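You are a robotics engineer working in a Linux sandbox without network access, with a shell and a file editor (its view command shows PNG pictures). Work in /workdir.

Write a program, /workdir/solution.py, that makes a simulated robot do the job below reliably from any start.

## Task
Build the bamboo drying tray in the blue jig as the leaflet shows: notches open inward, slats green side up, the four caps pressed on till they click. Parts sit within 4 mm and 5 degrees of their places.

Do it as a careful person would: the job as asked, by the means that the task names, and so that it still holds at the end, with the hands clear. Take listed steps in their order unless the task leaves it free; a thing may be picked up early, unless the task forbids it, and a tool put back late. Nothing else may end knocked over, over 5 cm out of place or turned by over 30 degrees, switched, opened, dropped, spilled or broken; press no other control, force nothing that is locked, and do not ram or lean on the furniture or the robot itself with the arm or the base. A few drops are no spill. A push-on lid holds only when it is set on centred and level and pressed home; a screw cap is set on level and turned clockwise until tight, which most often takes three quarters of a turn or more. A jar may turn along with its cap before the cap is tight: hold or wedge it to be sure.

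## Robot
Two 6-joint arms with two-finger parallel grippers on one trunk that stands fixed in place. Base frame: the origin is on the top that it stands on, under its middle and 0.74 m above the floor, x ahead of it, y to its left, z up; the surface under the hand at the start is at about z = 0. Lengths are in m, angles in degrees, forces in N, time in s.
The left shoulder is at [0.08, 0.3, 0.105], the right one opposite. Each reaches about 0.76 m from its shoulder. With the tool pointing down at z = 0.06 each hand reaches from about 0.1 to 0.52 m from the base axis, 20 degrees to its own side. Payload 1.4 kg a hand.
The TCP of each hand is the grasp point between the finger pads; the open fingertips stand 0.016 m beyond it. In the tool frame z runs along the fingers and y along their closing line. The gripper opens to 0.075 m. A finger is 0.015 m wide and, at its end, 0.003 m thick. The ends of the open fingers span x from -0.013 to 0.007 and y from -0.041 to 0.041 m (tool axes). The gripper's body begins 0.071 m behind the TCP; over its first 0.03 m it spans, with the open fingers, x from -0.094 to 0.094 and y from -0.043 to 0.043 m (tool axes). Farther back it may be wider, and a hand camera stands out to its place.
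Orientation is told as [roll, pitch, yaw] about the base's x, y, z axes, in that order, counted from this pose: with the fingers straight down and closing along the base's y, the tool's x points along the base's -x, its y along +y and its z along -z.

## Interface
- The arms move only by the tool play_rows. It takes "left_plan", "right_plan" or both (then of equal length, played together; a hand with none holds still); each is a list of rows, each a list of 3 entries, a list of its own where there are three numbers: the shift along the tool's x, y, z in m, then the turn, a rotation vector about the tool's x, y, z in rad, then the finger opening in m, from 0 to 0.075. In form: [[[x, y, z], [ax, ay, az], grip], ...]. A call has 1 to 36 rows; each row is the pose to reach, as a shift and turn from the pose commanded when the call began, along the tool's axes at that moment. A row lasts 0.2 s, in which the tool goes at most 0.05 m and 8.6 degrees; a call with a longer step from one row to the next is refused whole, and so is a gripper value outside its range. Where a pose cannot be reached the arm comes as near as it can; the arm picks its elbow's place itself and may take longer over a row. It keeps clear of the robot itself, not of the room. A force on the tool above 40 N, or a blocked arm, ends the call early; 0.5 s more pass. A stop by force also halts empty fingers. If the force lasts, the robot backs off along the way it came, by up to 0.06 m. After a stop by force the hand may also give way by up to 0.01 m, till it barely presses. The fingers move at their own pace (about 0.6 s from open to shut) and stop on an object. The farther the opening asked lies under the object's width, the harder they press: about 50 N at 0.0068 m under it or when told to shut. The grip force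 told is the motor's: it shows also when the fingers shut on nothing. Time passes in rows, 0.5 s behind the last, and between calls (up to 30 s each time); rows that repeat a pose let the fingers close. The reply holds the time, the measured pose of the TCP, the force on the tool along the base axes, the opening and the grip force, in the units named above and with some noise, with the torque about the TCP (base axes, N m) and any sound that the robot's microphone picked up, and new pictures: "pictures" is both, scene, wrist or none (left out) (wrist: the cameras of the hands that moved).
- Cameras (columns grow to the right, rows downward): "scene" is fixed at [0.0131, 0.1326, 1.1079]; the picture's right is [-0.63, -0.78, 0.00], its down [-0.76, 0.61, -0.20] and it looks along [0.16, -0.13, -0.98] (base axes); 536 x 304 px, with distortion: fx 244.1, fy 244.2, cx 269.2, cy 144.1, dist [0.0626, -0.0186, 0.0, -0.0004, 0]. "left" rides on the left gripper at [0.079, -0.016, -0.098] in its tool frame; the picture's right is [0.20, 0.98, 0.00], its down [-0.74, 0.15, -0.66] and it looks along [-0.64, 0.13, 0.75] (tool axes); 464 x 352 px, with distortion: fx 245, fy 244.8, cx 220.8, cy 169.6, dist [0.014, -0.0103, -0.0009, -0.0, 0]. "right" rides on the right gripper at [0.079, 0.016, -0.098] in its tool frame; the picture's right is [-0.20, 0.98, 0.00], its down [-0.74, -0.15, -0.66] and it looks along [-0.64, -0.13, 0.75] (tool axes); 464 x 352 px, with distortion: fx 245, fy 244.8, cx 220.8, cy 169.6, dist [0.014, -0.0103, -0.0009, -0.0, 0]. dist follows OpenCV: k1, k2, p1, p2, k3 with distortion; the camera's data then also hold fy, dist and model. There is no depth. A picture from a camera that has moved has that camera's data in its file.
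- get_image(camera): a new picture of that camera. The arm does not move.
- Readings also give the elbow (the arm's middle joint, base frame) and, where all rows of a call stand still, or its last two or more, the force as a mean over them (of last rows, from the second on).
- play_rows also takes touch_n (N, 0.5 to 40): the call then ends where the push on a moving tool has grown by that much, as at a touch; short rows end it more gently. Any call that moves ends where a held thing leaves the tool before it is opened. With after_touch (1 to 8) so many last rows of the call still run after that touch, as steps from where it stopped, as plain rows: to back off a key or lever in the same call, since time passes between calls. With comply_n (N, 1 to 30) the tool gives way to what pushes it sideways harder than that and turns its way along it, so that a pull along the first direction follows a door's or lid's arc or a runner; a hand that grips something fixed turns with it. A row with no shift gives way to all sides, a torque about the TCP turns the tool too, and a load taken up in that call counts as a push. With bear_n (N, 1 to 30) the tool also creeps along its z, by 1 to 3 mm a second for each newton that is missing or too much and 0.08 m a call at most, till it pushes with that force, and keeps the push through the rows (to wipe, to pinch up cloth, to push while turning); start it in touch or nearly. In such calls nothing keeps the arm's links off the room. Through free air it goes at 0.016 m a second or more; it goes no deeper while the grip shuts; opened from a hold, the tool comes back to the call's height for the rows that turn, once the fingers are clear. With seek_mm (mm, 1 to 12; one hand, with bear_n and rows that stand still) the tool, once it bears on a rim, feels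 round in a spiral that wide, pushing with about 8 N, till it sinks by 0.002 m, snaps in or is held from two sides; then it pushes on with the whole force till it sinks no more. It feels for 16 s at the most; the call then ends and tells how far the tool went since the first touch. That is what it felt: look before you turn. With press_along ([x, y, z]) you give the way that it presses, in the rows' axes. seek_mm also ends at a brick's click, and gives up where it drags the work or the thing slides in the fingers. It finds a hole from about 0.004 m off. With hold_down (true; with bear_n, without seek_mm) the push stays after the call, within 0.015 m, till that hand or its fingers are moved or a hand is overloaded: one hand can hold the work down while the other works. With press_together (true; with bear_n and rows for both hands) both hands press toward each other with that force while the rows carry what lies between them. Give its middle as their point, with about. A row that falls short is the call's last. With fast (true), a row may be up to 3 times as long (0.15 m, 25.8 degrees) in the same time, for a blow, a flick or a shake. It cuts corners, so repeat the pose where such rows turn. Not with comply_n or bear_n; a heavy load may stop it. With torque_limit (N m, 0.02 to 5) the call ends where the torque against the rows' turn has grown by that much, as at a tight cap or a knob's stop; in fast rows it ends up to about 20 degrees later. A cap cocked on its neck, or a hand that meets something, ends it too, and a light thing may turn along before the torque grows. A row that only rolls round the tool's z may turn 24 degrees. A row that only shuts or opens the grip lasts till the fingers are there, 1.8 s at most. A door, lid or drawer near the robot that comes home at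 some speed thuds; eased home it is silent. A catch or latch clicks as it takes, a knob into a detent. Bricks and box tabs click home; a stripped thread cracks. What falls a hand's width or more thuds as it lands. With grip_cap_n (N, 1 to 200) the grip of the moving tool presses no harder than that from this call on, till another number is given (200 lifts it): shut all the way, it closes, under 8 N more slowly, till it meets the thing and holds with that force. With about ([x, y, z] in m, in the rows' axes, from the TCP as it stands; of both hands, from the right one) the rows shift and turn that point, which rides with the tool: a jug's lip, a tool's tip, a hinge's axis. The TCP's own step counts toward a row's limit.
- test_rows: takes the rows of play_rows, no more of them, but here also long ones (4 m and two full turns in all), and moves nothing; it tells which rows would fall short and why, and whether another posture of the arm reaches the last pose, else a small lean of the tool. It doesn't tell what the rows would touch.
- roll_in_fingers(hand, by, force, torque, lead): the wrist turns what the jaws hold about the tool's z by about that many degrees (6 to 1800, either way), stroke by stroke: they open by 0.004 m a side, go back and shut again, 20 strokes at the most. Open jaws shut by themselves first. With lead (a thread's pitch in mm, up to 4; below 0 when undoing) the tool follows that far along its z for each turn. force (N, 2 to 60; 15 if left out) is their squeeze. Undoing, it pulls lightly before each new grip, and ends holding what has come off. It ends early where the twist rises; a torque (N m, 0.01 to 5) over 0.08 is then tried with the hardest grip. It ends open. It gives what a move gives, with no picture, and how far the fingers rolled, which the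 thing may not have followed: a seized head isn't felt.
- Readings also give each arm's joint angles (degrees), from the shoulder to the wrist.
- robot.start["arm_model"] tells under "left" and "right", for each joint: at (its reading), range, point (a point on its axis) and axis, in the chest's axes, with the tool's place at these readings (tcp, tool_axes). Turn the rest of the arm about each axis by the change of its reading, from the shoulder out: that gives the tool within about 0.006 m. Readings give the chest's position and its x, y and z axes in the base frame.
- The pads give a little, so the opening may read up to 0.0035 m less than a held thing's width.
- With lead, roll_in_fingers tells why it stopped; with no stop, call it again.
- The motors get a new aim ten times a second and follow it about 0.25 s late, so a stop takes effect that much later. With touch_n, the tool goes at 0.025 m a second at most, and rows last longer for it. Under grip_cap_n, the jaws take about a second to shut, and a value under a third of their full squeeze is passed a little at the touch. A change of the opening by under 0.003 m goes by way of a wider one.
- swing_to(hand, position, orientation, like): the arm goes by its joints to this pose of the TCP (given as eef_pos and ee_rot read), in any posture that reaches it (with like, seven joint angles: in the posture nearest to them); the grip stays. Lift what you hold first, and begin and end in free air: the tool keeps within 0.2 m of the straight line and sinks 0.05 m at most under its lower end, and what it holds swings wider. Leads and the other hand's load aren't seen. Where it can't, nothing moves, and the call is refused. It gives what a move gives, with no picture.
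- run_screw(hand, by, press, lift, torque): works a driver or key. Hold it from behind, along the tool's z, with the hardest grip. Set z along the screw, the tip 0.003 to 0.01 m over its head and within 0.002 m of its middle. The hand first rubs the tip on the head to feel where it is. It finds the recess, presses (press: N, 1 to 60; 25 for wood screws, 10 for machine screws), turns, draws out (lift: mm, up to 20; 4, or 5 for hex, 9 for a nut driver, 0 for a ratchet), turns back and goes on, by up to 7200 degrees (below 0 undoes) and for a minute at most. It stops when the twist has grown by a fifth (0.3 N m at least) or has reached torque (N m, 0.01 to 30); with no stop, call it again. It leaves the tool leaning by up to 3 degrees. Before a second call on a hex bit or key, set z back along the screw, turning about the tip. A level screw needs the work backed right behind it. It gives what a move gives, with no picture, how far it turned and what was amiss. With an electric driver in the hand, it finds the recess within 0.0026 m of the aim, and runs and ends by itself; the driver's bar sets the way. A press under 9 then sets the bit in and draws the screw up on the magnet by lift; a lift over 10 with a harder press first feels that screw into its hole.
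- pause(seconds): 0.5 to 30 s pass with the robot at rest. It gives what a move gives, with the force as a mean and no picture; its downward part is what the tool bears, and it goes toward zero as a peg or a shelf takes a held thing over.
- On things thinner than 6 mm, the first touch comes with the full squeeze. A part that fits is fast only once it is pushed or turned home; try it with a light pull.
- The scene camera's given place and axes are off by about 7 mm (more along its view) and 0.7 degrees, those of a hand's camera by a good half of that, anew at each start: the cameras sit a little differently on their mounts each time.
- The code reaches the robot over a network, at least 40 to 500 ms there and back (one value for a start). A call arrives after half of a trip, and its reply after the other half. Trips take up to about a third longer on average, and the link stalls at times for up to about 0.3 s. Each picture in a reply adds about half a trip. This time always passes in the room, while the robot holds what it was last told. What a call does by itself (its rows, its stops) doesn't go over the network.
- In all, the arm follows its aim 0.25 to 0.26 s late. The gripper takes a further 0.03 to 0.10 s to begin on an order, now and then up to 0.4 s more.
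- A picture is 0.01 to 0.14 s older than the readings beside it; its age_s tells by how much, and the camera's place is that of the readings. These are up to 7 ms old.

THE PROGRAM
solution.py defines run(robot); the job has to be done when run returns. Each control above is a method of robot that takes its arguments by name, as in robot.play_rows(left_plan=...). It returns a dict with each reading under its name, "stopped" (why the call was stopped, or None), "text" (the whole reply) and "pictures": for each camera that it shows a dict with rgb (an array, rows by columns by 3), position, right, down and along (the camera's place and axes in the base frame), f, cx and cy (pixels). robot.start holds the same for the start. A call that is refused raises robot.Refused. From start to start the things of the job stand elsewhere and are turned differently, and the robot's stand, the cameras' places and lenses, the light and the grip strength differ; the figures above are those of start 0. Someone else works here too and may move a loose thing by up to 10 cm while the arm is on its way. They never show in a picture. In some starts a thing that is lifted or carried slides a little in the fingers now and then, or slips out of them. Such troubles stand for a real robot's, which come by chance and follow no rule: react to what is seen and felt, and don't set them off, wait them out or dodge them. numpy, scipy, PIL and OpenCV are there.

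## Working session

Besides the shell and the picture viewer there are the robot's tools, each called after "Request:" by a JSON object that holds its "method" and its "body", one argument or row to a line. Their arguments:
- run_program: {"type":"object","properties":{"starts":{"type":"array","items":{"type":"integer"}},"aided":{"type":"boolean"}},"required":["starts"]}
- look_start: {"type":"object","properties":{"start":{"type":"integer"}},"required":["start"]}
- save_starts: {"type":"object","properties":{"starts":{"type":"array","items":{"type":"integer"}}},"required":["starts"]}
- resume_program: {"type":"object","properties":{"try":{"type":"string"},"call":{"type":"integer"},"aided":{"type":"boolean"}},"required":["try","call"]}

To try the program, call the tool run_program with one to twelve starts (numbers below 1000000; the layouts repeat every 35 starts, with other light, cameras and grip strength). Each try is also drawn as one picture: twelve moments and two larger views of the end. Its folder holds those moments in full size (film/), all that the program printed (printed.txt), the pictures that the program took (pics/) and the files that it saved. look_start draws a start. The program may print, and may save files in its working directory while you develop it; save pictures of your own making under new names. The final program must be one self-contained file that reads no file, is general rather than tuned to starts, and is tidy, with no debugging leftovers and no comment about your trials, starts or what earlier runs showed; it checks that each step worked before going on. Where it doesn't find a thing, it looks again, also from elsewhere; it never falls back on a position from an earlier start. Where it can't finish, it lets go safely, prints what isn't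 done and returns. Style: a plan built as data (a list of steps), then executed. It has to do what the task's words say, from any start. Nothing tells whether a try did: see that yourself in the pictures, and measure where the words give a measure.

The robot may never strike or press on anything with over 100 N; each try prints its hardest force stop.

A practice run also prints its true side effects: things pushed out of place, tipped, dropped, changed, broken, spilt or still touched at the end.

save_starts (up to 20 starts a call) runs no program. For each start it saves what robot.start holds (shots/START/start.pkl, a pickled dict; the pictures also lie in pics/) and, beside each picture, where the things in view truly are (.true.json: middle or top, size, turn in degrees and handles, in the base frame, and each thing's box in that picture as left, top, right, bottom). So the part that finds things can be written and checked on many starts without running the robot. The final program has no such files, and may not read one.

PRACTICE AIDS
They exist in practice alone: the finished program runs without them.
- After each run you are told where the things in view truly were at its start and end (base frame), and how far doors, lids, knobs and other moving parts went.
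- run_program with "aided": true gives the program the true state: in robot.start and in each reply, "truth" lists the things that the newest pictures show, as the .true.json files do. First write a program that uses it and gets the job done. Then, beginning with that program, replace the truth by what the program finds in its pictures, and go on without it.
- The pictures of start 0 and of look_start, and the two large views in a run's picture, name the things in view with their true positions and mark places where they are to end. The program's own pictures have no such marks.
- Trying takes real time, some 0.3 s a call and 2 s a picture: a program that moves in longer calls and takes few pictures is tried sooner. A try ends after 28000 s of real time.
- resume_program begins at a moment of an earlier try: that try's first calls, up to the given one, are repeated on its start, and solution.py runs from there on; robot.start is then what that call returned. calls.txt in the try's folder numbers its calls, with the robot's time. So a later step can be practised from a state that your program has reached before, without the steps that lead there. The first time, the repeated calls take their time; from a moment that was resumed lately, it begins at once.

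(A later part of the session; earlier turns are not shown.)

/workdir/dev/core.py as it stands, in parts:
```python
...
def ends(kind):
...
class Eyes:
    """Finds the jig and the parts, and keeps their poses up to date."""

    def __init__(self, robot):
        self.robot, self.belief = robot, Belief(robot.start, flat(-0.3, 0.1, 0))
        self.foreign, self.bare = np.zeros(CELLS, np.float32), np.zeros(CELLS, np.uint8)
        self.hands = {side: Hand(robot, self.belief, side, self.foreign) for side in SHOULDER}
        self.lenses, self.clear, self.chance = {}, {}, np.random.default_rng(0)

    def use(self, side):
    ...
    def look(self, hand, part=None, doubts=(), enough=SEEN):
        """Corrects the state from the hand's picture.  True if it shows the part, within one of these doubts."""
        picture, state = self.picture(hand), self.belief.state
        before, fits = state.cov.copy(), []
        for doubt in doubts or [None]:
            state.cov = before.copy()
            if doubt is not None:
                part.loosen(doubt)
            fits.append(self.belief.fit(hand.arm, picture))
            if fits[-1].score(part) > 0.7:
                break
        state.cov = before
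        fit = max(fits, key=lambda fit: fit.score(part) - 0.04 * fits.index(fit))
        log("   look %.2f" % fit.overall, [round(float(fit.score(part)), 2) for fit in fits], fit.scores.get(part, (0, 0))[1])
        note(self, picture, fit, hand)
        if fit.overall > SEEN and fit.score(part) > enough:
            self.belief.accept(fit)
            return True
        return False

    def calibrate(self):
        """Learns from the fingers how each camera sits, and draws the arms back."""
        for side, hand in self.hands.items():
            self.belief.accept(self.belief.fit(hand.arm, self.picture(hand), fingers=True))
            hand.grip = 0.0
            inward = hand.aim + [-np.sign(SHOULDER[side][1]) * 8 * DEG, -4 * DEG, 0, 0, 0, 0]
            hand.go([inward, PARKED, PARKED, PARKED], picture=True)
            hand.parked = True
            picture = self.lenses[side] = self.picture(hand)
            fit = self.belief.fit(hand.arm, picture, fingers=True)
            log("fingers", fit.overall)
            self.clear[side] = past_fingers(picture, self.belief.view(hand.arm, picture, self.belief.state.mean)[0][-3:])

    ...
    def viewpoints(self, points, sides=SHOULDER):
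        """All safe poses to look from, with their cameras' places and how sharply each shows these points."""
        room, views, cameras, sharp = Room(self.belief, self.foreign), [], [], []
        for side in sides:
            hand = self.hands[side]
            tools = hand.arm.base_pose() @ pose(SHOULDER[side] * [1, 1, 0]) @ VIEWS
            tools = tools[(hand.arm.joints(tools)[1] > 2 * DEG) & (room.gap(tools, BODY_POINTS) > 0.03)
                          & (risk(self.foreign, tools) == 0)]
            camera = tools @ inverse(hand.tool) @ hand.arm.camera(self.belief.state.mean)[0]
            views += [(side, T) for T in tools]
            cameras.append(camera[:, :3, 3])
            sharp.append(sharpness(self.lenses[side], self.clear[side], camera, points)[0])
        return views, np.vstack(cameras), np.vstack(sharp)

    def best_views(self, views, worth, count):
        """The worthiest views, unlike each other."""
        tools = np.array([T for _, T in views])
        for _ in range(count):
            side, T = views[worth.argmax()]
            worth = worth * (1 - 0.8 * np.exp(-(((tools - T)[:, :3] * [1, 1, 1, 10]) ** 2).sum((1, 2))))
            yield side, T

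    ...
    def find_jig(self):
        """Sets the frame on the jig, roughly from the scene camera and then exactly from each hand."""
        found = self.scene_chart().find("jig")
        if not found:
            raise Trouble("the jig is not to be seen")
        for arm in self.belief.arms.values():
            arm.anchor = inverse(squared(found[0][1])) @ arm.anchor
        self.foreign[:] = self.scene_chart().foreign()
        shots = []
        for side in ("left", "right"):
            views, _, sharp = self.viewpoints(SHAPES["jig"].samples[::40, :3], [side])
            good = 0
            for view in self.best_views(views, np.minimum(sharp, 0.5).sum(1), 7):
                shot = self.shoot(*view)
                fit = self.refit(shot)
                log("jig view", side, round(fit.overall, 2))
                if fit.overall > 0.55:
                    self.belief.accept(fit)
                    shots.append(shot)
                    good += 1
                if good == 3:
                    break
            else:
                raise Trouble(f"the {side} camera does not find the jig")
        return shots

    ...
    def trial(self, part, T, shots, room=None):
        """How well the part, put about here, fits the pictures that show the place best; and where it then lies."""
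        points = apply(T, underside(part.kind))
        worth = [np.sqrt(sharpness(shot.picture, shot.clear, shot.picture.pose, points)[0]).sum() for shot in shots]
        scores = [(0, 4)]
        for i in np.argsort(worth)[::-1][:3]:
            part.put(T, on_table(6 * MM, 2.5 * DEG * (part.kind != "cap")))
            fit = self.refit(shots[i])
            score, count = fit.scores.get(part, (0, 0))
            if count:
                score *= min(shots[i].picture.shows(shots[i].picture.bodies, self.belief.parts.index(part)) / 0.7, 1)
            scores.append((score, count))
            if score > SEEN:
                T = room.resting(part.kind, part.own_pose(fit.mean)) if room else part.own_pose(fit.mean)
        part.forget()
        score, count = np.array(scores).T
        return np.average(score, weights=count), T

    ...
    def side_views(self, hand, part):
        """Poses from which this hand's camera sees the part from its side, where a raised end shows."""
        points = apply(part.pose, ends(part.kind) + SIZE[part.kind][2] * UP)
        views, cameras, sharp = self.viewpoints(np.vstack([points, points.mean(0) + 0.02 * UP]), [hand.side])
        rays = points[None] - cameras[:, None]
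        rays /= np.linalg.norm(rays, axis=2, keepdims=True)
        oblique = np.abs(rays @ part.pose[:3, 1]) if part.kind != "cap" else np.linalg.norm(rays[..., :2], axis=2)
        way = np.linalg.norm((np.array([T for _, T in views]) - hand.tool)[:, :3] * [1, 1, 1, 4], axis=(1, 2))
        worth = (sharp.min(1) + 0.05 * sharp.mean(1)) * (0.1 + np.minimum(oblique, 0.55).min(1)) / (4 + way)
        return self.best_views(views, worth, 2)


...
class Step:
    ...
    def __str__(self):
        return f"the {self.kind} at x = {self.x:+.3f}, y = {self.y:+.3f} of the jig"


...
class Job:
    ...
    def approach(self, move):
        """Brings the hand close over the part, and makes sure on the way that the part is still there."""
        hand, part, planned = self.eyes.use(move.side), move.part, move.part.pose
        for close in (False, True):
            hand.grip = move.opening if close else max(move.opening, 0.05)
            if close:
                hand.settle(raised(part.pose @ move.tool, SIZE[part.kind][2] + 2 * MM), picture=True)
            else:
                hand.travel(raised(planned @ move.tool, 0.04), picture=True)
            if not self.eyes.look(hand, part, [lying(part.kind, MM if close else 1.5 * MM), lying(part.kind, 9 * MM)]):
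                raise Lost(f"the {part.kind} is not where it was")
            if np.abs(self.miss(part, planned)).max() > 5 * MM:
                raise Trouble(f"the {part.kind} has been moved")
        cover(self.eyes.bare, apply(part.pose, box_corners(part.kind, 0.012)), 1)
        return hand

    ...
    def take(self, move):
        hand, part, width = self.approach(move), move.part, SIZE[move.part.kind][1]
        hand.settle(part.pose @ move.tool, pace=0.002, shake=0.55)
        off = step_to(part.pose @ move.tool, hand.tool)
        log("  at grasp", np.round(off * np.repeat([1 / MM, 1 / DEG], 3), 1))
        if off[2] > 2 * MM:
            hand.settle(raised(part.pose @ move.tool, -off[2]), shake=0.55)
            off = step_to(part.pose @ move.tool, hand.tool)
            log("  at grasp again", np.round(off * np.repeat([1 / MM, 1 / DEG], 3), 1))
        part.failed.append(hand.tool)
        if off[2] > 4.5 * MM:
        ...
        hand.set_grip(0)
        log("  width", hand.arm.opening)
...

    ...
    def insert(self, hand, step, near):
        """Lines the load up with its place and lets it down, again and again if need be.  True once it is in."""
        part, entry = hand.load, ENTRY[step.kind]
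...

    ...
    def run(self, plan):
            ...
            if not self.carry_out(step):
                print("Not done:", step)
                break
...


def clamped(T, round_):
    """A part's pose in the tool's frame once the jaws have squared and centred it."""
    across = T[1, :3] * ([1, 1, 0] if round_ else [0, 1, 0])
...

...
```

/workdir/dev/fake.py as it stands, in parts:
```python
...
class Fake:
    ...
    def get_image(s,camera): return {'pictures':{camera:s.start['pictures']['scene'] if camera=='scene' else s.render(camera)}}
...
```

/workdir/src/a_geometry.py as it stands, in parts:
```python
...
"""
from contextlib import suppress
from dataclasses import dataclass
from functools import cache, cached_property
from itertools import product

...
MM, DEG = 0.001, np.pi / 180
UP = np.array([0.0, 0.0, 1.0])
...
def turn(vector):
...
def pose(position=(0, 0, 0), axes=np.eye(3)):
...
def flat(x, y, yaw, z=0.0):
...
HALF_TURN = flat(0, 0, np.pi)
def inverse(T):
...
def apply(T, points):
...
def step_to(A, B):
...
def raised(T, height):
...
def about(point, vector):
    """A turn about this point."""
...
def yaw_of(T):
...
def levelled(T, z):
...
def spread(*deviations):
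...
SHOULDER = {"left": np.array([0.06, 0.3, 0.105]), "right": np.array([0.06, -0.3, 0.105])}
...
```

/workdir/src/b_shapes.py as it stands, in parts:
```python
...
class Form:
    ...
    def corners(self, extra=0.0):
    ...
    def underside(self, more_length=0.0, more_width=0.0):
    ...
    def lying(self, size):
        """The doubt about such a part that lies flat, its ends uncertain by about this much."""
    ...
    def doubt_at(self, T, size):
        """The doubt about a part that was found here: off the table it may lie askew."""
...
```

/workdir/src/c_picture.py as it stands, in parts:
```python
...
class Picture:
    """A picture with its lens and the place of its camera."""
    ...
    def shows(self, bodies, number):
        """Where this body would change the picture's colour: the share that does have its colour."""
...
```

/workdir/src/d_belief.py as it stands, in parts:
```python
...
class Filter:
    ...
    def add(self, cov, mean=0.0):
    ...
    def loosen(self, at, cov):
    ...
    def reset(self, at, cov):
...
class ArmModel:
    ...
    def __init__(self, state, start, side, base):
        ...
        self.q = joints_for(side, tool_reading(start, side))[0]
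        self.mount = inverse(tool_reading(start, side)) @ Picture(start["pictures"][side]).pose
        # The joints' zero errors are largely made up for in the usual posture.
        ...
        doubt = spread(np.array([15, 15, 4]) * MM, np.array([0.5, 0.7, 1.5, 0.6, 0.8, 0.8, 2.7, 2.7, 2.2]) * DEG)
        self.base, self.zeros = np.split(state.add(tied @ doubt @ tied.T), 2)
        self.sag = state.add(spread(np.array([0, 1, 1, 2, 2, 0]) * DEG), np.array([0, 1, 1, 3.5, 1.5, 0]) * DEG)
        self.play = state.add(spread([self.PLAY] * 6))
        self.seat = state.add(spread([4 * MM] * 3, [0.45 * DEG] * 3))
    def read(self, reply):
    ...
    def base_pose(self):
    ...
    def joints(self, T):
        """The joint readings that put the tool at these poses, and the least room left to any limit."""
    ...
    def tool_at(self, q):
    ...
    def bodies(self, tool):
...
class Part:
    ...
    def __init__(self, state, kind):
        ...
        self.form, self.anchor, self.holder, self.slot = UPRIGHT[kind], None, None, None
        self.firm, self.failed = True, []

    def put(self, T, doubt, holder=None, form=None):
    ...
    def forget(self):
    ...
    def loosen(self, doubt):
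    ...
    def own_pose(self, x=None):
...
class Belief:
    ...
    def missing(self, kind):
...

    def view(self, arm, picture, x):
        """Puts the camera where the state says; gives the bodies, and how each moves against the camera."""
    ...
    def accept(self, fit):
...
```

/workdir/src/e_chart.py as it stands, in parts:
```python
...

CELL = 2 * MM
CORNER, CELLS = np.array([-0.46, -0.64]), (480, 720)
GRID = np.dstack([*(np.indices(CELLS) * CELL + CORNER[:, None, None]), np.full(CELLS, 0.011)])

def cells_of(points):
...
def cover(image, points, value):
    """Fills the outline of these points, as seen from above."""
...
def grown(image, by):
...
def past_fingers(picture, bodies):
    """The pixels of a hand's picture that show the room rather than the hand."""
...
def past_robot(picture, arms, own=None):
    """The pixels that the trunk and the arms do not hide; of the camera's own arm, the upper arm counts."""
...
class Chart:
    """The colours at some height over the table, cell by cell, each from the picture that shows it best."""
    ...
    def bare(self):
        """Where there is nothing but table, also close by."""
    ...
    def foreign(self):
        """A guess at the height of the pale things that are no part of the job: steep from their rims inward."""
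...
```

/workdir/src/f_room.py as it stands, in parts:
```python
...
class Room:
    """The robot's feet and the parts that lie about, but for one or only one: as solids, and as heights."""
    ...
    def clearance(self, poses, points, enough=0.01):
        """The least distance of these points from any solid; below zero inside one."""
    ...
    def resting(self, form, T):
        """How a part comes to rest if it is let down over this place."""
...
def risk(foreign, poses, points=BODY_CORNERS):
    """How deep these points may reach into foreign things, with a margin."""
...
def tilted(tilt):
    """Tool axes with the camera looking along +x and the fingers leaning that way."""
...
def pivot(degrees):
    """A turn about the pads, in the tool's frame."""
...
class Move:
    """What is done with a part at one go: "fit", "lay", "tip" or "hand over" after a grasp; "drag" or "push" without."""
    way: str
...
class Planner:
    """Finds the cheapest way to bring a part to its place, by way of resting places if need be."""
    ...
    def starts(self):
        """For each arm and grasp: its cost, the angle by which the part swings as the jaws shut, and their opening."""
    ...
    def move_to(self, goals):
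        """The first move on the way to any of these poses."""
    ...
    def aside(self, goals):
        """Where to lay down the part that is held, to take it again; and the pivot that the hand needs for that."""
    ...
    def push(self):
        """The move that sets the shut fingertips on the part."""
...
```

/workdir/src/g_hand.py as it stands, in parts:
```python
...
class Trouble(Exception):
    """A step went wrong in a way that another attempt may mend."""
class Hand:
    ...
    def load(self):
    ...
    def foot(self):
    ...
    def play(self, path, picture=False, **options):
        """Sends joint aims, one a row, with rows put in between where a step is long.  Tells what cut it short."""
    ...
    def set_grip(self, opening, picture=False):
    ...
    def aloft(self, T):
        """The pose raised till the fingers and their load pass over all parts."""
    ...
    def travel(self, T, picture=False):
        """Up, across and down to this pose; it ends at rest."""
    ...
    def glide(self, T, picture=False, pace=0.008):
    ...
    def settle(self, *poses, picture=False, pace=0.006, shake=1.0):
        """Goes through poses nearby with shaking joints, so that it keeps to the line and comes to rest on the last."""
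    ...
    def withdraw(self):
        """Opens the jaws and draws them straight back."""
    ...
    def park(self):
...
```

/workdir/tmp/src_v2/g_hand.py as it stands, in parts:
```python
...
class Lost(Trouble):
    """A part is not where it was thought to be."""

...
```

```bash
cd /workdir && cat > src/h_eyes.py <<'E'
# ---------------------------------------------------------------- looking

SEEN = 0.42
VIEWS = np.array([flat(0, 0, swing * DEG) @ flat(radius, 0, roll * DEG, z) @ tilted(tilt * DEG)
                  for swing, radius, roll, (tilt, z) in
                  product(range(-96, 97, 8), np.arange(0.18, 0.55, 0.06), range(-105, 106, 35),
                          ((0, 0.11), (15, 0.17), (20, 0.11), (28, 0.22)))])


@dataclass
class Shot:
    hand: Hand
    reply: dict
    picture: Picture
    clear: np.ndarray

    def sharpness(self, points):
        return sharpness(self.picture, self.clear, self.picture.pose, points)[0]


class Eyes:
    """Finds the jig and the parts, and keeps their poses up to date."""

    def __init__(self, robot):
        self.robot, self.belief = robot, Belief(robot.start, flat(-0.3, 0.1, 0))
        self.foreign, self.bare = np.zeros(CELLS, np.float32), np.zeros(CELLS, np.uint8)
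        self.hands = {side: Hand(robot, self.belief, side, self.foreign) for side in SHOULDER}
        self.lenses, self.clear, self.chance = {}, {}, np.random.default_rng(0)
        # Where lost parts may lie, and where parts were looked for in vain: forms with poses.
        self.hints, self.ghosts = [], []

    def use(self, side):
        for other in self.hands.values():
            if other.side != side:
                other.park()
        return self.hands[side]

    def picture(self, hand):
        pictures = hand.reply.get("pictures") or {}
        if hand.side not in pictures:
            pictures = self.robot.get_image(camera=hand.side)["pictures"]
        return Picture(pictures[hand.side])

    def look(self, hand, part, guesses, enough=SEEN):
        """Corrects the state from the hand's picture if it shows the part near one of these poses, each with its doubt."""
        picture, fits = self.picture(hand), []
        for T, doubt in guesses:
            with self.belief.supposing():
                part.anchor = T
                part.loosen(doubt)
                fit = self.belief.fit(hand.arm, picture)
            fits.append((fit.score(part) - 0.1 * bool(fits), fit, T))
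            if fits[0][0] > 0.65:
                break
        _, fit, T = max(fits, key=lambda row: row[0])
        log("   look %.2f" % fit.overall, [round(float(row[1].score(part)), 2) for row in fits], fit.scores.get(part, (0, 0))[1], "shows %.2f" % picture.shows(picture.bodies, self.belief.parts.index(part)))
        if fit.overall < SEEN or fit.score(part) < enough:
            return False
        part.anchor = T
        self.belief.accept(fit)
        return True

    def spot(self, hand, part, size):
        """Whether the picture shows a part that lies free about where it is thought to."""
        return self.look(hand, part, [(part.pose, part.form.doubt_at(part.pose, each)) for each in (size, 9 * MM)])

    def calibrate(self):
        """Learns from the fingers how each camera sits, and draws the arms back."""
        for side, hand in self.hands.items():
            if side not in self.clear:
                self.belief.accept(self.belief.fit(hand.arm, self.picture(hand), fingers=True))
                hand.grip = 0.0
                inward = hand.aim + [-np.sign(SHOULDER[side][1]) * 8 * DEG, -4 * DEG, 0, 0, 0, 0]
                hand.go([inward, PARKED, PARKED, PARKED], picture=True)
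                hand.parked = True
                picture = self.lenses[side] = self.picture(hand)
                picture.pose = hand.arm.camera(self.belief.state.mean)[0]
                self.clear[side] = past_fingers(picture, hand.arm.bodies(hand.tool))

    def scene_chart(self):
        for hand in self.hands.values():
            hand.park()
        picture, chart = Picture(self.robot.get_image(camera="scene")["pictures"]["scene"]), Chart()
        picture.pose = self.belief.arms["right"].base_pose() @ picture.pose
        chart.add(picture, past_robot(picture, self.belief.arms.values()))
        return chart

    def hand_chart(self):
        self.foreign[:] = self.scene_chart().foreign()
        return self.chart(self.tour(self.table_points((0, 0), 0.4), 8, 0.2))

    def chart(self, shots, level=0.0):
        chart = Chart(level)
        for shot in shots:
            with self.belief.recalling(shot.hand.arm, shot.reply):
                shot.picture.pose = shot.hand.arm.camera(self.belief.state.mean)[0]
            chart.add(shot.picture, shot.clear)
        return chart

    def viewpoints(self, points, sides=SHOULDER):
        """All safe poses to look from, with their cameras' places and how sharply each shows these points."""
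        room, views, cameras, sharp = Room(self.belief), [], [], []
        for side in sides:
            hand = self.hands[side]
            tools = hand.arm.base_pose() @ pose(SHOULDER[side] * [1, 1, 0]) @ VIEWS
            tools = tools[(hand.arm.joints(tools)[1] > 2 * DEG) & (room.gap(tools, BODY_POINTS) > 0.03)
                          & (risk(self.foreign, tools) == 0)]
            camera = tools @ inverse(hand.tool) @ hand.arm.camera(self.belief.state.mean)[0]
            views += [(side, T) for T in tools]
            cameras.append(camera[:, :3, 3])
            sharp += [sharpness(self.lenses[side], self.clear[side], some, points)[0].astype(np.float32)
                      for some in np.array_split(camera, 30)]
        return views, np.vstack(cameras), np.vstack(sharp)

    def best_views(self, views, worth, count):
        """The worthiest views, unlike each other."""
        tools = np.array([T for _, T in views])
        for _ in range(count):
            side, T = views[worth.argmax()]
            worth = worth * (1 - 0.8 * np.exp(-(((tools - T)[:, :3] * [1, 1, 1, 10]) ** 2).sum((1, 2))))
            yield side, T

    def shoot(self, side, T):
        hand = self.use(side)
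        here = hand.arm.tool_at(hand.aim)
        if hand.grip > 0 and hand.aloft(here)[2, 3] > here[2, 3] + 5 * MM:
            hand.glide(hand.aloft(here))
        hand.grip = 0.0
        hand.travel(T, picture=True)
        picture = self.picture(hand)
        picture.pose = hand.arm.camera(self.belief.state.mean)[0]
        return Shot(hand, hand.reply, picture, self.clear[side] & past_robot(picture, self.belief.arms.values(), hand.arm))

    def learn(self, shot, part=None, enough=0.55):
        """Corrects the state from a shot, if that fits well enough."""
        with self.belief.recalling(shot.hand.arm, shot.reply):
            fit = self.belief.fit(shot.hand.arm, shot.picture)
            if fit.score(part) > enough:
                self.belief.accept(fit)
        return fit

    def find_jig(self, chart):
        """Sets the frame on the jig, roughly from a chart and then exactly from each hand."""
        found = chart.find(UPRIGHT["jig"])
        if not found:
            raise Trouble("the jig is not to be seen")
        # The jig looks the same both ways round; take the way that faces ahead.
        frame = found[0] if found[0][0, 0] > 0 else found[0] @ HALF_TURN
        for arm in self.belief.arms.values():
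            arm.anchor = inverse(frame) @ arm.base_pose()
            self.belief.state.reset(arm.base, arm.base_doubt)
        self.foreign[:] = self.scene_chart().foreign()
        shots = []
        for side in self.hands:
            views, _, sharp = self.viewpoints(UPRIGHT["jig"].shape.samples[::40, :3], [side])
            tries = (self.shoot(*view) for view in self.best_views(views, np.minimum(sharp, 0.5).sum(1), 7))
            good = list(islice((shot for shot in tries if self.learn(shot).overall > 0.55), 3))
            if len(good) < 2:
                raise Trouble(f"the {side} camera does not find the jig")
            shots += good
        return shots

    def in_play(self, points):
        """Whether a part could lie at these points."""
        reach = np.min([np.linalg.norm(points - hand.foot, axis=-1) for hand in self.hands.values()], 0)
        ahead = points[..., 0] > self.hands["left"].foot[0] - 0.1
        return (reach < 0.76) & ahead & (np.abs(points[..., 1]) < 0.47) & (self.foreign[cells_of(points)] == 0)

    def table_points(self, centre, radius):
        points = GRID[::12, ::12].reshape(-1, 3)
        return points[self.in_play(points) & (np.linalg.norm(points[:, :2] - centre, axis=1) < radius)]

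    def tour(self, points, count, enough, shots=()):
        """Takes so many more shots, chosen to show all these points sharply, and each from several sides."""
        views, _, sharp = self.viewpoints(points)
        sharp = np.clip(sharp - 0.2, 0, enough) * self.chance.uniform(0.85, 1, (len(views), 1)).astype(np.float32)
        seen, tools, chosen = np.zeros(len(points), np.float32), np.array([T for _, T in views]), []
        for shot in shots:
            seen = np.maximum(seen, np.clip(shot.sharpness(points) - 0.2, 0, enough))
        fresh = np.ones(len(views))
        for _ in range(count):
            best = ((np.maximum(sharp - seen, 0) + 0.03 * sharp).sum(1) * fresh).argmax()
            chosen.append(views[best])
            seen = np.maximum(seen, sharp[best])
            fresh *= 1 - 0.8 * np.exp(-(((tools - tools[best])[:, :3] * [1, 1, 1, 8]) ** 2).sum((1, 2)))
        chosen.sort(key=lambda view: (self.hands[view[0]].parked, view[0], self.hands[view[0]].arm.joints(view[1])[0][0]))
        shots = list(shots)
        for view in chosen:
            shots.append(self.shoot(*view))
            self.learn(shots[-1])
        return shots

    def survey(self, centre=(0, 0), radius=1.0, shots=(), untouched=False):
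        """Looks over the table round a point and finds the parts that are missing; untouched ones lie upright on it."""
        shots = self.tour(self.table_points(centre, radius), round(4 + 12 * radius), 0.3 if radius > 0.3 else 0.6, shots)
        charts = [self.chart(shots, level) for level in ([0] if untouched else [0, 0.022, 0.044])]
        for kinds in (("slat", "rail", "batten", "strip"), ("cap",)):
            forms = [form for kind in kinds if self.belief.missing(kind) for form in FORMS[kind]
                     if not (untouched and form.tipped)]
            guesses = [guess for form, chart in product(forms, charts) for guess in self.guesses(form, chart, centre, radius)]
            self.identify(guesses + [hint for hint in self.hints if hint[0] in forms], shots)
        for shot in shots:
            self.learn(shot, enough=0.5)
        self.bare[:] = np.where(charts[0].sharp > 0.2, charts[0].bare(), self.bare)
        return charts[0]

    def guesses(self, form, chart, centre, radius):
        """The poses, on the table or on what stands there, in which a chart may show a part of this form."""
        room = Room(self.belief)
        places = [T for T in chart.find(form, self.belief.parts, centre, radius) if self.in_play(T[:3, 3])]
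        places = places[:len(self.belief.missing(form.kind)) + 4]
        places += [T for T in (room.resting(form, T) for T in places) if T[2, 3] > MM]
        return [(form, T @ way) for T in places if abs(T[2, 3] + form.height - CHART_HEIGHT - chart.level) < 0.014
                for way in ([np.eye(4), HALF_TURN] if len(form.likes) == 1 else [np.eye(4)])]

    def identify(self, guesses, shots):
        """Tries these forms and poses against the pictures, and keeps what fits best."""
        trials = []
        for form, T in guesses:
            rating, T = self.trial(self.belief.missing(form.kind)[0], form, T, shots)
            in_vain = sum(ghost is form and np.linalg.norm((T - there)[:3, 3]) < 0.01 for ghost, there in self.ghosts)
            trials.append((rating - 0.15 * in_vain - 0.03 * form.tipped - 0.03 * (T[2, 3] > MM), form, T))
        for rating, form, T in sorted(trials, key=lambda trial: -trial[0]):
            core = form.underside(-4 * MM, -4 * MM) * [0.8, 1, 1] + (min(form.height, 0.016) - 3 * MM) * UP
            log("  trial", form.kind, FORMS[form.kind].index(form), round(rating, 2), T[:3, 3].round(3), round(yaw_of(T) / DEG), len(self.belief.missing(form.kind))) if rating > 0.25 else None
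            if rating > SEEN and self.belief.missing(form.kind) and Room(self.belief).clearance(T[None], core)[0] > 0:
                self.belief.missing(form.kind)[0].put(T, form.doubt_at(T, 3 * MM), form=form)
                log("  FOUND")

    def trial(self, part, form, T, shots):
        """How well the part, put about here, fits the pictures that show the place best; and where it then lies."""
        points, ratings = apply(T, form.underside()), [(0, 4)]
        with self.belief.supposing():
            part.put(T, form.doubt_at(T, 6 * MM), form=form)
            for shot in sorted(shots, key=lambda shot: -np.sqrt(shot.sharpness(points)).sum())[:3]:
                score, count = self.learn(shot, part, SEEN).scores.get(part, (0, 0))
                if count:
                    share = shot.picture.shows(shot.picture.bodies, self.belief.parts.index(part))
                    ratings.append((score * min(share / 0.7, 1) + 0.2 * (share - 1), count))
                if count > 40 and max(ratings)[0] < 0.1:
                    break
                part.loosen(form.lying(1.5 * MM))
            T = part.pose
        rating, count = np.array(ratings).T
        return np.average(rating, weights=count), T

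    def search(self):
        """Looks for the parts that were lost from sight, in ever wider circles round where they may be."""
        while self.hints:
            form, T = self.hints[0]
            for radius in (0.17, 0.3, 1.0):
                if self.belief.missing(form.kind) and len(self.table_points(T[:2, 3], radius)):
                    self.survey(T[:2, 3], radius)
            self.hints = [hint for hint in self.hints if hint[0].kind != form.kind]

    def side_views(self, hand, part):
        """Poses from which this hand's camera sees the part from its side, where a raised end shows."""
        points = apply(part.pose, part.form.ends + part.form.height * UP)
        views, cameras, sharp = self.viewpoints(np.vstack([points, points.mean(0) + 0.02 * UP]), [hand.side])
        rays = points[None] - cameras[:, None]
        oblique = np.abs(rays @ part.pose[:3, 1]) / np.linalg.norm(rays, axis=2)
        way = np.linalg.norm((np.array([T for _, T in views]) - hand.tool)[:, :3] * [1, 1, 1, 4], axis=(1, 2))
        worth = (sharp.min(1) + 0.05 * sharp.mean(1)) * (0.1 + np.minimum(oblique, 0.55).min(1)) / (4 + way)
        return self.best_views(views, worth, 2)


E
cat > src/i_job.py <<'E'
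# ---------------------------------------------------------------- the job

@dataclass(frozen=True)
class Step:
    action: str
    kind: str
    x: float = 0.0
    y: float = 0.0

    def __str__(self):
        place = f" at x = {self.x:+.3f}, y = {self.y:+.3f} of the jig" if self.action == "fit" else "s"
        return f"{self.action} the {self.kind}{place}"


def make_plan():
    """The leaflet's steps in their order; each layer is checked before the next goes on."""
    sides = (1, -1)
    return [Step("find", "part"),
            *(Step("fit", "batten", 0, s * PIN_Y) for s in sides), Step("check", "batten"),
            *(Step("fit", "rail", s * PIN_X, 0) for s in sides), Step("check", "rail"),
            *(Step("fit", "slat", 0, k * PITCH) for k in range(-4, 5)), Step("check", "slat"),
            *(Step("fit", "strip", s * PIN_X, 0) for s in sides), Step("check", "strip"),
            *(Step("fit", "cap", s * PIN_X, t * PIN_Y) for s in sides for t in sides)]


TRIES = 18
# For each kind: the height of its underside in place, and how far above that it meets what guides it.
LEVEL = {"batten": 0.012, "rail": 0.026, "slat": 0.0362, "strip": 0.046, "cap": 0.0552}
ENTRY = {"batten": 0.0062, "rail": 0.041, "slat": 0.0081, "strip": 0.021, "cap": 0.0118}
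# The stages of a part's way in, each a list of poses in mm: the shift toward its far end, and the heights of its far
# and near ends.  It is lined up at the first.  A slat's far end goes in first and is pushed against the rail's wall.
WAY_IN = {"batten": [[(0, 9, 9)], [(0, -2.5, -2.5)]],
          "rail": [[(0, 44, 44)], [(0, 32, 32)], [(0, 16, 16)], [(0, -2.5, -2.5)]],
          "slat": [[(-3, 11, 20)], [(-3, 3, 12), (3, 3, 12), (3, -1, -1), (0, -2, -2)]],
          "strip": [[(0, 24, 24)], [(0, 12, 12)], [(0, -2.5, -2.5)]],
          "cap": [[(0, 15, 15)], [(0, 2.5, 2.5)]]}
IN_HAND = spread(np.array([1.0, 0.3, 0.7]) * MM, np.array([0.4, 0.7, 0.4]) * DEG)
CREEP = spread(np.array([0.3, 0.05, 0.2]) * MM, np.array([0.05, 0.2, 0.05]) * DEG)
SLIDE = spread(np.array([5, 0.3, 3]) * MM, np.array([0.4, 4, 0.4]) * DEG)


def sloped(T, form, shift, ahead, behind):
    """The pose shifted along its x, with its two ends raised by these heights."""
    return T @ pose((shift, 0, (ahead + behind) / 2), turn((0, (behind - ahead) / form.length, 0)))


def clamped(T, form):
    """A part's pose in the tool's frame once the jaws have squared and centred it."""
    across = T[1, :3] * [form.round, 1, 0]
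    across = T[:3, :3] @ across / np.linalg.norm(across)
    T = about(PAD, np.cross(across, [0, 1, 0]) / np.sinc(np.arccos(min(across[1], 1)) / np.pi)) @ T
    return pose((0, -T[1, 3], 0)) @ T


class Job:
    def __init__(self, robot):
        self.robot, self.eyes = robot, Eyes(robot)
        self.belief, self.hands = self.eyes.belief, self.eyes.hands
        self.step, self.in_work, self.begun, self.unclicked = None, None, [], []

    # ---- places

    def placed(self, kind):
        return [part for part in self.belief.parts if part.kind == kind and part.slot]

    def goals(self, step=None):
        """The poses that will do for a step's part, from where the parts under it truly lie."""
        step = step or self.step
        if step.kind == "batten":
            a, b = np.array([[-PIN_X, step.y], [PIN_X, step.y]])
        elif step.kind == "slat":
            a, b = (apply(rail.pose, [[np.sign(rail.slot.x) * step.y, 0, 0]])[0, :2] for rail in self.placed("rail"))
        else:
            pins = np.vstack([apply(batten.pose, [[-PIN_X, 0, 0], [PIN_X, 0, 0]])[:, :2] for batten in self.placed("batten")])
            ys = (step.y, step.y) if step.kind == "cap" else (-np.sign(step.x) * PIN_Y, np.sign(step.x) * PIN_Y)
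            a, b = (pins[np.linalg.norm(pins - [step.x, y], axis=1).argmin()] for y in ys)
        return flat(*(a + b) / 2, np.arctan2(*(b - a)[::-1]), LEVEL[step.kind]) @ UPRIGHT[step.kind].likes

    def nearest_goal(self, T, step=None):
        goals = self.goals(step)
        return goals[np.argmax(goals[:, :2, 0] @ T[:2, 0])]

    def seated(self, form, T, step=None):
        """Whether a part in this pose is in the step's place."""
        miss = np.abs(apply(T, form.ends) - apply(self.nearest_goal(T, step), form.ends))
        return not form.tipped and (miss < np.array([3.5 if form.kind == "batten" else 2.5, 2.5, 3]) * MM).all()

    def planner(self, part):
        return Planner(self.belief, self.eyes.foreign, self.eyes.bare, part)

    def choose(self, loose):
        """The cheapest move that brings one of these parts to the step's place, or nearer to it."""
        goals = self.goals()
        for part in loose:
            if part.form is UPRIGHT["cap"] and (np.abs(part.miss(goals[0])) < [4 * MM, 4 * MM, ENTRY["cap"]]).all():
                return self.planner(part).push()
        first = [part for part in loose if part is self.in_work or part.pose[2, 3] > 5 * MM]
        planners = sorted(map(self.planner, first or loose), key=lambda planner: planner.starts[0].min())[:2]
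        if planners[0].starts[0].min() > DRAG_COST and planners[0].drag().cost < DRAG_COST:
            return planners[0].drag()
        return min((planner.move_to(goals) for planner in planners), key=lambda move: move.cost)

    def lost(self, part, reason, step=None):
        """Gives up what was known of a part's place and notes where to look for it.  Returns the trouble to raise."""
        form, upright, goal = part.form, UPRIGHT[part.kind], self.goals(step)[0]
        self.eyes.hints.append((form, Room(self.belief, without=part).resting(form, part.pose)))
        if np.linalg.norm((part.pose - goal)[:2, 3]) < 0.03:
            heights = np.linspace(0, ENTRY[part.kind], 2 + int(ENTRY[part.kind] / 0.02))
            self.eyes.hints += [(upright, sloped(goal, upright, 0, a, b)) for a, b in product(heights, heights)
                                if a == b or not upright.round]
        part.forget()
        return Trouble(f"the {part.kind} {reason}")

    # ---- handling

    def approach(self, move):
        """Brings the hand close over the part, and makes sure on the way that the part is still there."""
        hand, part, planned = self.eyes.use(move.side), move.part, move.part.pose
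        for close in (False, True):
            hand.grip = move.opening if close else max(move.opening, 0.05)
            if close:
                hand.settle(raised(part.pose @ move.tool, part.form.height + 2 * MM), picture=True)
            else:
                hand.travel(raised(planned @ move.tool, 0.04), picture=True)
            if not self.eyes.spot(hand, part, MM if close else 1.5 * MM):
                self.eyes.ghosts.append((part.form, planned))
                raise self.lost(part, "is not where it was")
            if np.abs(part.miss(planned)).max() > 5 * MM:
                raise Trouble(f"the {part.kind} lies otherwise than it did")
        cover(self.eyes.bare, apply(part.pose, part.form.corners(0.014)), 1)
        return hand

    def drag(self, hand, move):
        part = move.part
        for T, pace in ((part.pose, 0.004), (move.target, 0.002)):
            hand.glide(raised(T @ move.tool, -0.012), pace=pace)
            log("  drag", np.round(step_to(T @ move.tool, hand.tool) * np.repeat([1 / MM, 1 / DEG], 3), 1))
        hand.glide(raised(hand.tool, 0.03))
        part.failed.clear()
        self.eyes.hints.append((part.form, move.target))
        self.lost(part, "has been dragged")

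    def grasp(self, hand, form):
        """Shuts the jaws; tells whether they have something of this form's width."""
        hand.set_grip(0)
        log("  width", hand.arm.opening)
        return form.width - 3.7 * MM < hand.arm.opening < form.width + 2 * MM

    def take(self, hand, move):
        part = self.in_work = move.part
        tool = part.pose @ move.tool
        part.failed.append(tool)
        hand.settle(tool, pace=0.002, shake=0.55)
        log("  at grasp", np.round(step_to(tool, hand.tool) * np.repeat([1 / MM, 1 / DEG], 3), 1))
        if hand.tool[2, 3] - tool[2, 3] > 2 * MM:
            hand.settle(raised(tool, tool[2, 3] - hand.tool[2, 3]), shake=0.55)
            log("  at grasp again", np.round(step_to(tool, hand.tool) * np.repeat([1 / MM, 1 / DEG], 3), 1))
        if hand.tool[2, 3] - tool[2, 3] > 4.5 * MM or not self.grasp(hand, part.form):
            self.release(hand)
            raise self.lost(part, "did not come between the fingers")
        part.put(clamped(inverse(hand.tool) @ part.pose, part.form), IN_HAND, hand.arm)
        part.firm = True
        hand.glide(raised(hand.tool, 0.025), picture=True, pace=0.004)
        self.watch(hand, insist=True)
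        part.failed.pop()

    def feel(self, hand):
        if hand.arm.opening < hand.load.form.width - 5 * MM:
            raise self.lost(hand.load, "has slipped out of the fingers")

    def watch(self, hand, insist=False):
        """Measures how the part sits in the hand.  Once it has slid it must be taken anew before it is fitted."""
        self.feel(hand)
        part, before = hand.load, hand.load.own_pose()
        slid = [(pose((0, 0, 3 * MM)) @ pivot(angle) @ before, SLIDE) for angle in (0, -8, 8, -16, 16, -25, 25)]
        seen = self.eyes.look(hand, part, [(before, CREEP)] + slid)
        change = part.own_pose() @ inverse(before)
        log("   in hand", np.round(step_to(pose(PAD), change @ pose(PAD)) * np.repeat([1 / MM, 1 / DEG], 3), 1))
        part.firm &= seen and np.linalg.norm(apply(change, [PAD]) - PAD) < 3 * MM and change[2, 2] > np.cos(6 * DEG)
        if insist and not part.firm:
            raise Trouble(f"the {part.kind} does not sit in the fingers as it was taken")

    def lower(self, hand, *poses):
        """Shakes the load down through these poses."""
        hand.settle(*(T @ inverse(hand.load.own_pose()) for T in poses), picture=True, pace=0.0015, shake=0.55)
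        self.watch(hand)

    def release(self, hand):
        part = hand.load
        if part:
            part.put(part.pose, part.form.lying(MM))
        hand.set_grip(max(hand.grip, hand.arm.opening + 8 * MM))
        hand.settle(raised(hand.tool, 0.025), picture=bool(part), pace=0.004, shake=0)
        for other in self.belief.parts[1:]:
            other.loosen(other.form.lying((0.5 if other.slot else 0.2) * MM))

    def lay_down(self, hand, T, lean=0):
        """Lets the load go in this pose, unless something holds it up."""
        part = hand.load
        leaning = inverse(part.own_pose()) @ pivot(lean) @ part.own_pose()
        hand.travel(raised(T, 0.015) @ leaning @ inverse(part.own_pose()), picture=True)
        self.watch(hand)
        self.lower(hand, raised(T, -2.5 * MM) @ leaning)
        log("  laid", np.round(part.miss(T) / MM, 1).tolist())
        if part.miss(T)[:, 2].max() > (7 + 4 * part.held_up) * MM:
            part.held_up += 1
            cover(self.eyes.bare, apply(T, part.form.corners(0.01)), 0)
            raise Trouble(f"something is in the way of the {part.kind}")
        part.held_up = 0
        self.release(hand)
        part.put(Room(self.belief, without=part).resting(part.form, part.pose), part.form.lying(MM))
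        if T[2, 2] < 0.9 or not self.eyes.spot(hand, part, MM):
            raise self.lost(part, "has to be looked for where it was laid down")

    def put_aside(self, hand):
        self.eyes.use(hand.side).set_grip(0)
        self.feel(hand)
        self.lay_down(hand, *self.planner(hand.load).aside(self.goals()))

    def hand_over(self, giver):
        """Passes a tipped part to the other hand, which then holds it upright."""
        part, upright = giver.load, UPRIGHT[giver.load.kind]
        taker = spare = next(hand for hand in self.hands.values() if hand is not giver)
        cost, meeting, tool = self.planner(part).meeting(giver.arm, part.own_pose())
        log("  meeting", cost, meeting.round(2).tolist(), tool.round(2).tolist())
        if cost >= NEVER:
            raise Trouble(f"the hands cannot meet at the {part.kind}")
        giver.travel(meeting, picture=True)
        self.watch(giver, insist=True)
        taker.grip = upright.width + 0.03
        taker.travel(part.pose @ part.form.upright @ tool @ pose((0, 0, -0.07)), picture=True)
        try:
            for back in (0.04, 0.02, 0):
                self.eyes.look(taker, part, [(part.own_pose(), IN_HAND)])
                taker.settle(part.pose @ part.form.upright @ tool @ pose((0, 0, -back)), picture=back > 0)
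            if not self.grasp(taker, upright):
                raise Trouble(f"the other hand did not get the {part.kind}")
            part.put(clamped(inverse(taker.tool) @ part.pose @ part.form.upright, upright), 6 * IN_HAND, taker.arm, upright)
            spare = giver
        finally:
            spare.withdraw()

    def line_up(self, hand, aim):
        """Brings the load to the pose that aim gives, as that is measured on the way."""
        part = hand.load
        for turn_ in range(5):
            hand.settle(aim() @ inverse(part.own_pose()), picture=turn_ == 0)
            if turn_ == 0:
                self.watch(hand, insist=True)
            log("  miss", np.round(part.miss(aim()) / MM, 1).tolist())
            if np.abs(part.miss(aim())[:, :2]).max() < ((1.2 if part.kind == "slat" else 0.6) + 0.15 * turn_) * MM:
                break

    def insert(self, hand, near):
        """Lines the load up with its place and lets it down, again and again if need be.  True once it is in."""
        part, (hover, *stages) = hand.load, WAY_IN[hand.load.kind]
        far_is_ahead = part.own_pose()[0, 0] < 0

        def at(row):
            shift, far, close = np.array(row) * [1 + attempt / 3, 1, 1] * MM
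            return sloped(self.nearest_goal(near), part.form, *((shift, far, close) if far_is_ahead else (-shift, close, far)))

        def passes(stage):
            self.lower(hand, *map(at, stage))
            log("  down", stage[-1][1], np.round(part.miss(self.nearest_goal(near)) / MM, 1).tolist())
            return hand.clicked or part.miss(at(stage[-1]))[:, 2].max() < 5.8 * MM

        attempt = 0
        hand.travel(raised(at(hover[0]), 0.012) @ inverse(part.own_pose()), picture=True)
        self.watch(hand, insist=True)
        for attempt in range(6):
            self.line_up(hand, lambda: at(hover[0]))
            hand.clicked = False
            if all(map(passes, stages)):
                return True
        return False

    def press(self, hand, part, forces):
        """Presses down on a cap, harder and harder, till it clicks; then lets go."""
        for force in forces:
            if not hand.clicked:
                hand.play([hand.aim] * 14, bear_n=force, press_along=(-hand.tool[2, :3]).tolist())
                log("  bear", force, np.round(part.miss(self.goals()[0])[0] / MM, 1), np.round(hand.tool[:3, 3] / MM, 1), hand.clicked)
        self.release(hand)
        if not hand.clicked:
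            self.unclicked.append(self.step)
            if self.unclicked.count(self.step) < 3:
                raise self.lost(part, "did not click")
            print("Not done: no click was heard at the step to", self.step)
        part.put(self.goals()[0], part.form.lying(MM))
        part.slot = self.step

    def confirm(self, hand, part):
        """Whether the part is in its place: at that height it must fit there both from above and from its side."""
        def fits():
            T = self.nearest_goal(part.pose)
            T = levelled(part.pose, T[2, 3]) if np.abs(part.miss(T)[:, :2]).max() < 2.5 * MM else T
            part.put(T, part.form.lying(1.5 * MM))
            seen = self.eyes.look(hand, part, [(T, part.form.lying(0))], enough=0.55)
            log("  result", seen, np.round(part.miss(self.nearest_goal(T)) / MM, 1).tolist())
            return seen and self.seated(part.form, part.pose)

        return fits() and any(self.eyes.shoot(*view) and fits() for view in self.eyes.side_views(hand, part))

    def make(self, move):
        hand, part = self.approach(move), move.part
        if move.way == "drag":
            return self.drag(hand, move)
        if move.way == "push":
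            hand.clicked = False
            hand.settle(part.pose @ move.tool, pace=0.002, shake=0.55)
            return self.press(hand, part, (12, 20, 30))
        self.take(hand, move)
        if move.way == "hand over":
            return self.hand_over(hand)
        if move.way != "fit":
            return self.lay_down(hand, move.target)
        if not self.insert(hand, move.target):
            self.put_aside(hand)
            raise self.lost(part, "does not go in")
        if part.kind == "cap":
            return self.press(hand, part, (7, 12, 18))
        self.release(hand)
        if not self.confirm(hand, part):
            raise self.lost(part, "is not seen in its place")
        return None

    # ---- the steps: each tells whether it is done, and else gets nearer to that

    def find(self, step):
        eyes = self.eyes
        eyes.calibrate()
        self.begun.append(step)
        shots = eyes.find_jig(eyes.scene_chart() if self.begun.count(step) % 2 else eyes.hand_chart())
        chart = eyes.survey(shots=shots, untouched=True)
        eyes.foreign[:] = np.where(chart.sharp > 0.2, np.minimum(chart.foreign(), grown(eyes.foreign, 0.03)), eyes.foreign)
        if any(self.belief.missing(kind) for kind in COUNT):
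            eyes.survey(untouched=True)
        return True

    def fit(self, step):
        self.step = step
        self.begun.append(step)
        loose = [part for part in self.belief.parts if part.kind == step.kind and not part.slot]
        for part in loose:
            if step.kind != "cap" and self.seated(part.form, part.pose):
                part.put(levelled(part.pose, LEVEL[step.kind]), part.form.lying(0.7 * MM))
                part.slot = step
        if any(part.slot == step for part in self.belief.parts):
            return True
        if not loose:
            self.eyes.survey()
            return False
        move = self.choose(loose)
        log(f"{step}: {move.way} {move.side} cost {move.cost:.1f} form {FORMS[step.kind].index(move.part.form)} tilt {np.degrees(np.arccos(-move.tool[2, 2])):.0f} at {move.tool[0, 3]:.3f} opening {move.opening:.3f} from {move.part.pose[:3, 3].round(3)}")
        if move.cost >= NEVER:
            raise self.lost(move.part, "cannot be taken where it is seen")
        self.make(move)
        return False

    def check(self, step):
        if step not in self.begun:
            parts = self.placed(step.kind)
            shots = self.eyes.tour(np.vstack([apply(part.pose, part.form.ends) for part in parts]), 3, 0.7)
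            for part in parts:
                rating, T = self.eyes.trial(part, part.form, part.pose, shots)
                log("  check", round(rating, 2), np.round((apply(T, part.form.ends) - apply(self.nearest_goal(T, part.slot), part.form.ends)) / MM, 1).tolist())
                if rating < SEEN or not self.seated(part.form, T, part.slot):
                    self.lost(part, "is no longer in its place", part.slot)
            self.begun.append(step)
            return False
        return all(self.fit(slot) for slot in dict.fromkeys(self.begun) if (slot.action, slot.kind) == ("fit", step.kind))

    def free_hands(self):
        for hand in self.hands.values():
            if hand.load:
                self.put_aside(hand)
            elif hand.grip == 0 and hand.arm.opening > 4 * MM:
                self.release(hand)

    def carry_out(self, step):
        """Works at a step till it is seen to be done, clearing up after each mishap."""
        for _ in range(TRIES):
            try:
                self.free_hands()
                self.eyes.search()
                if getattr(self, step.action)(step):
                    return True
            except (Trouble, self.robot.Refused) as trouble:
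                print(f"While trying to {step}: {trouble}")
        return False

    def leave(self):
        """Lays down whatever is held and takes the hands clear."""
        for _ in range(6):
            with suppress(Trouble, self.robot.Refused):
                self.free_hands()
                for hand in self.hands.values():
                    hand.park()
                return

    def run(self, plan):
        undone = list(dropwhile(self.carry_out, plan))
        self.leave()
        for step in undone:
            print("Not done:", step)


def log(*words):
    print(*words)


def run(robot):
    Job(robot).run(make_plan())
E
python3 - <<'E'
def sub(fn,old,new,count=1):
    s=open(fn).read();assert old in s,(fn,old);open(fn,'w').write(s.replace(old,new,count))
a='/workdir/src/a_geometry.py'
sub(a,"from contextlib import suppress","from contextlib import contextmanager, suppress")
sub(a,"from itertools import product","from itertools import dropwhile, islice, product")
d='/workdir/src/d_belief.py'
sub(d,"self.firm, self.failed = True, []","self.firm, self.held_up, self.failed = True, 0, []")
sub(d,'''    def view(self, arm, picture, x):''','''    @contextmanager
    def supposing(self):
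        """What is assumed and learnt inside is forgotten afterwards."""
        mean, cov = self.state.mean.copy(), self.state.cov.copy()
        kept = [(part.anchor, part.form) for part in self.stock]
        yield
        self.state.mean, self.state.cov = mean, cov
        for part, (anchor, form) in zip(self.stock, kept):
            part.anchor, part.form = anchor, form

    @contextmanager
    def recalling(self, arm, reply):
        """Inside, the arm stands as it did at this reply."""
        now = arm.reply
        arm.read(reply)
        yield
        arm.read(now)

    def view(self, arm, picture, x):''')
sub(d,'''        self.base, self.zeros = np.split(state.add(tied @ doubt @ tied.T), 2)
''','''        self.base, self.zeros = np.split(state.add(tied @ doubt @ tied.T), 2)
        self.base_doubt = doubt[:6, :6]
''')
e='/workdir/src/e_chart.py'
sub(e,"CELL = 2 * MM","CELL, CHART_HEIGHT = 2 * MM, 0.011")
sub(e,"np.full(CELLS, 0.011)","np.full(CELLS, CHART_HEIGHT)")
h='/workdir/src/h_eyes.py'
sub(h,'''            arm.anchor = inverse(frame) @ arm.base_pose()
            self.belief.state.reset(arm.base, arm.base_doubt)
''','''            arm.anchor = inverse(frame) @ arm.anchor
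            self.belief.state.loosen(arm.base, arm.base_doubt * again)
''')
E
cat dev/q6.py dev/q7.py
```

```text
from at import *
import sys
run=sys.argv[1]
C=core_of(run);C.log=lambda *a:None
got=[];oi=C.Eyes.identify
def ident(self,charts,shots,kinds,hints):
    if kinds==['cap']:
        got.append((charts,shots));raise End
    return oi(self,charts,shots,kinds,hints)
C.Eyes.identify=ident
r=R(run,0,999);job=C.Job(r)
try: job.prepare()
except End: pass
class P(pickle.Pickler):
    def persistent_id(s,o): return 'R' if o is r else None
P(open(f'../tmp/sv_{run}.pkl','wb')).dump((job,got[0]))
from at import *
from show import *
run=sys.argv[1];C=core_of(run)
class U(pickle.Unpickler):
    def persistent_load(s,i): return None
job,(charts,shots)=U(open(f'../tmp/sv_{run}.pkl','rb')).load();ch=charts[0];eyes=job.eyes
col=ch.colour+C.PAINT[0];M=np.linalg.inv(np.array([[0.3, 0.5, 0.2], [1, -1, 0], [0.5, 0.5, -1]]))
rgb=(np.exp(col@M.T)-6).clip(0,255).astype(np.uint8)[::-1,::-1,::-1]
lk=(ch.likeness(C.WOOD)*255).astype(np.uint8)[::-1,::-1]
cv2.imwrite('../tmp/b.png',np.vstack([cv2.resize(np.ascontiguousarray(a),None,fx=1.6,fy=1.6) for a in (rgb[:400],np.dstack([lk]*3)[:400])]))
ims=[];part=job.belief.missing('cap')[0];room=C.Room(job.belief,eyes.foreign)
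for sc,T in ch.find('cap',job.belief.parts)[:6]:
    T=room.resting('cap',T);points=C.apply(T,C.underside('cap'))
    worth=[np.sqrt(C.sharpness(s.picture,s.clear,s.picture.pose,points)[0]).sum() for s in shots]
    for i in np.argsort(worth)[::-1][:3]:
        part.put(T,C.on_table(6e-3,0));fit=eyes.refit(shots[i]);p=shots[i].picture;s,n=fit.scores.get(part,(0,0))
        sh=p.shows(p.bodies,job.belief.parts.index(part)) if n else 0
        c=p.pixels(p.local(C.apply(T,[[0,0,.008]])))[0];c=(p.size-1-c).astype(int).clip(20,p.size-20)
        im=np.ascontiguousarray(draw(p,6)[(c[1]-20)*6:(c[1]+20)*6,(c[0]-20)*6:(c[0]+20)*6]);cv2.putText(im,f'{sc:.2f} {s:.2f} n{n} sh{sh:.2f}',(2,14),0,.5,(0,255,255),1);ims.append(im)
    part.forget()
mont(ims,'../tmp/a.png',6,1)
```

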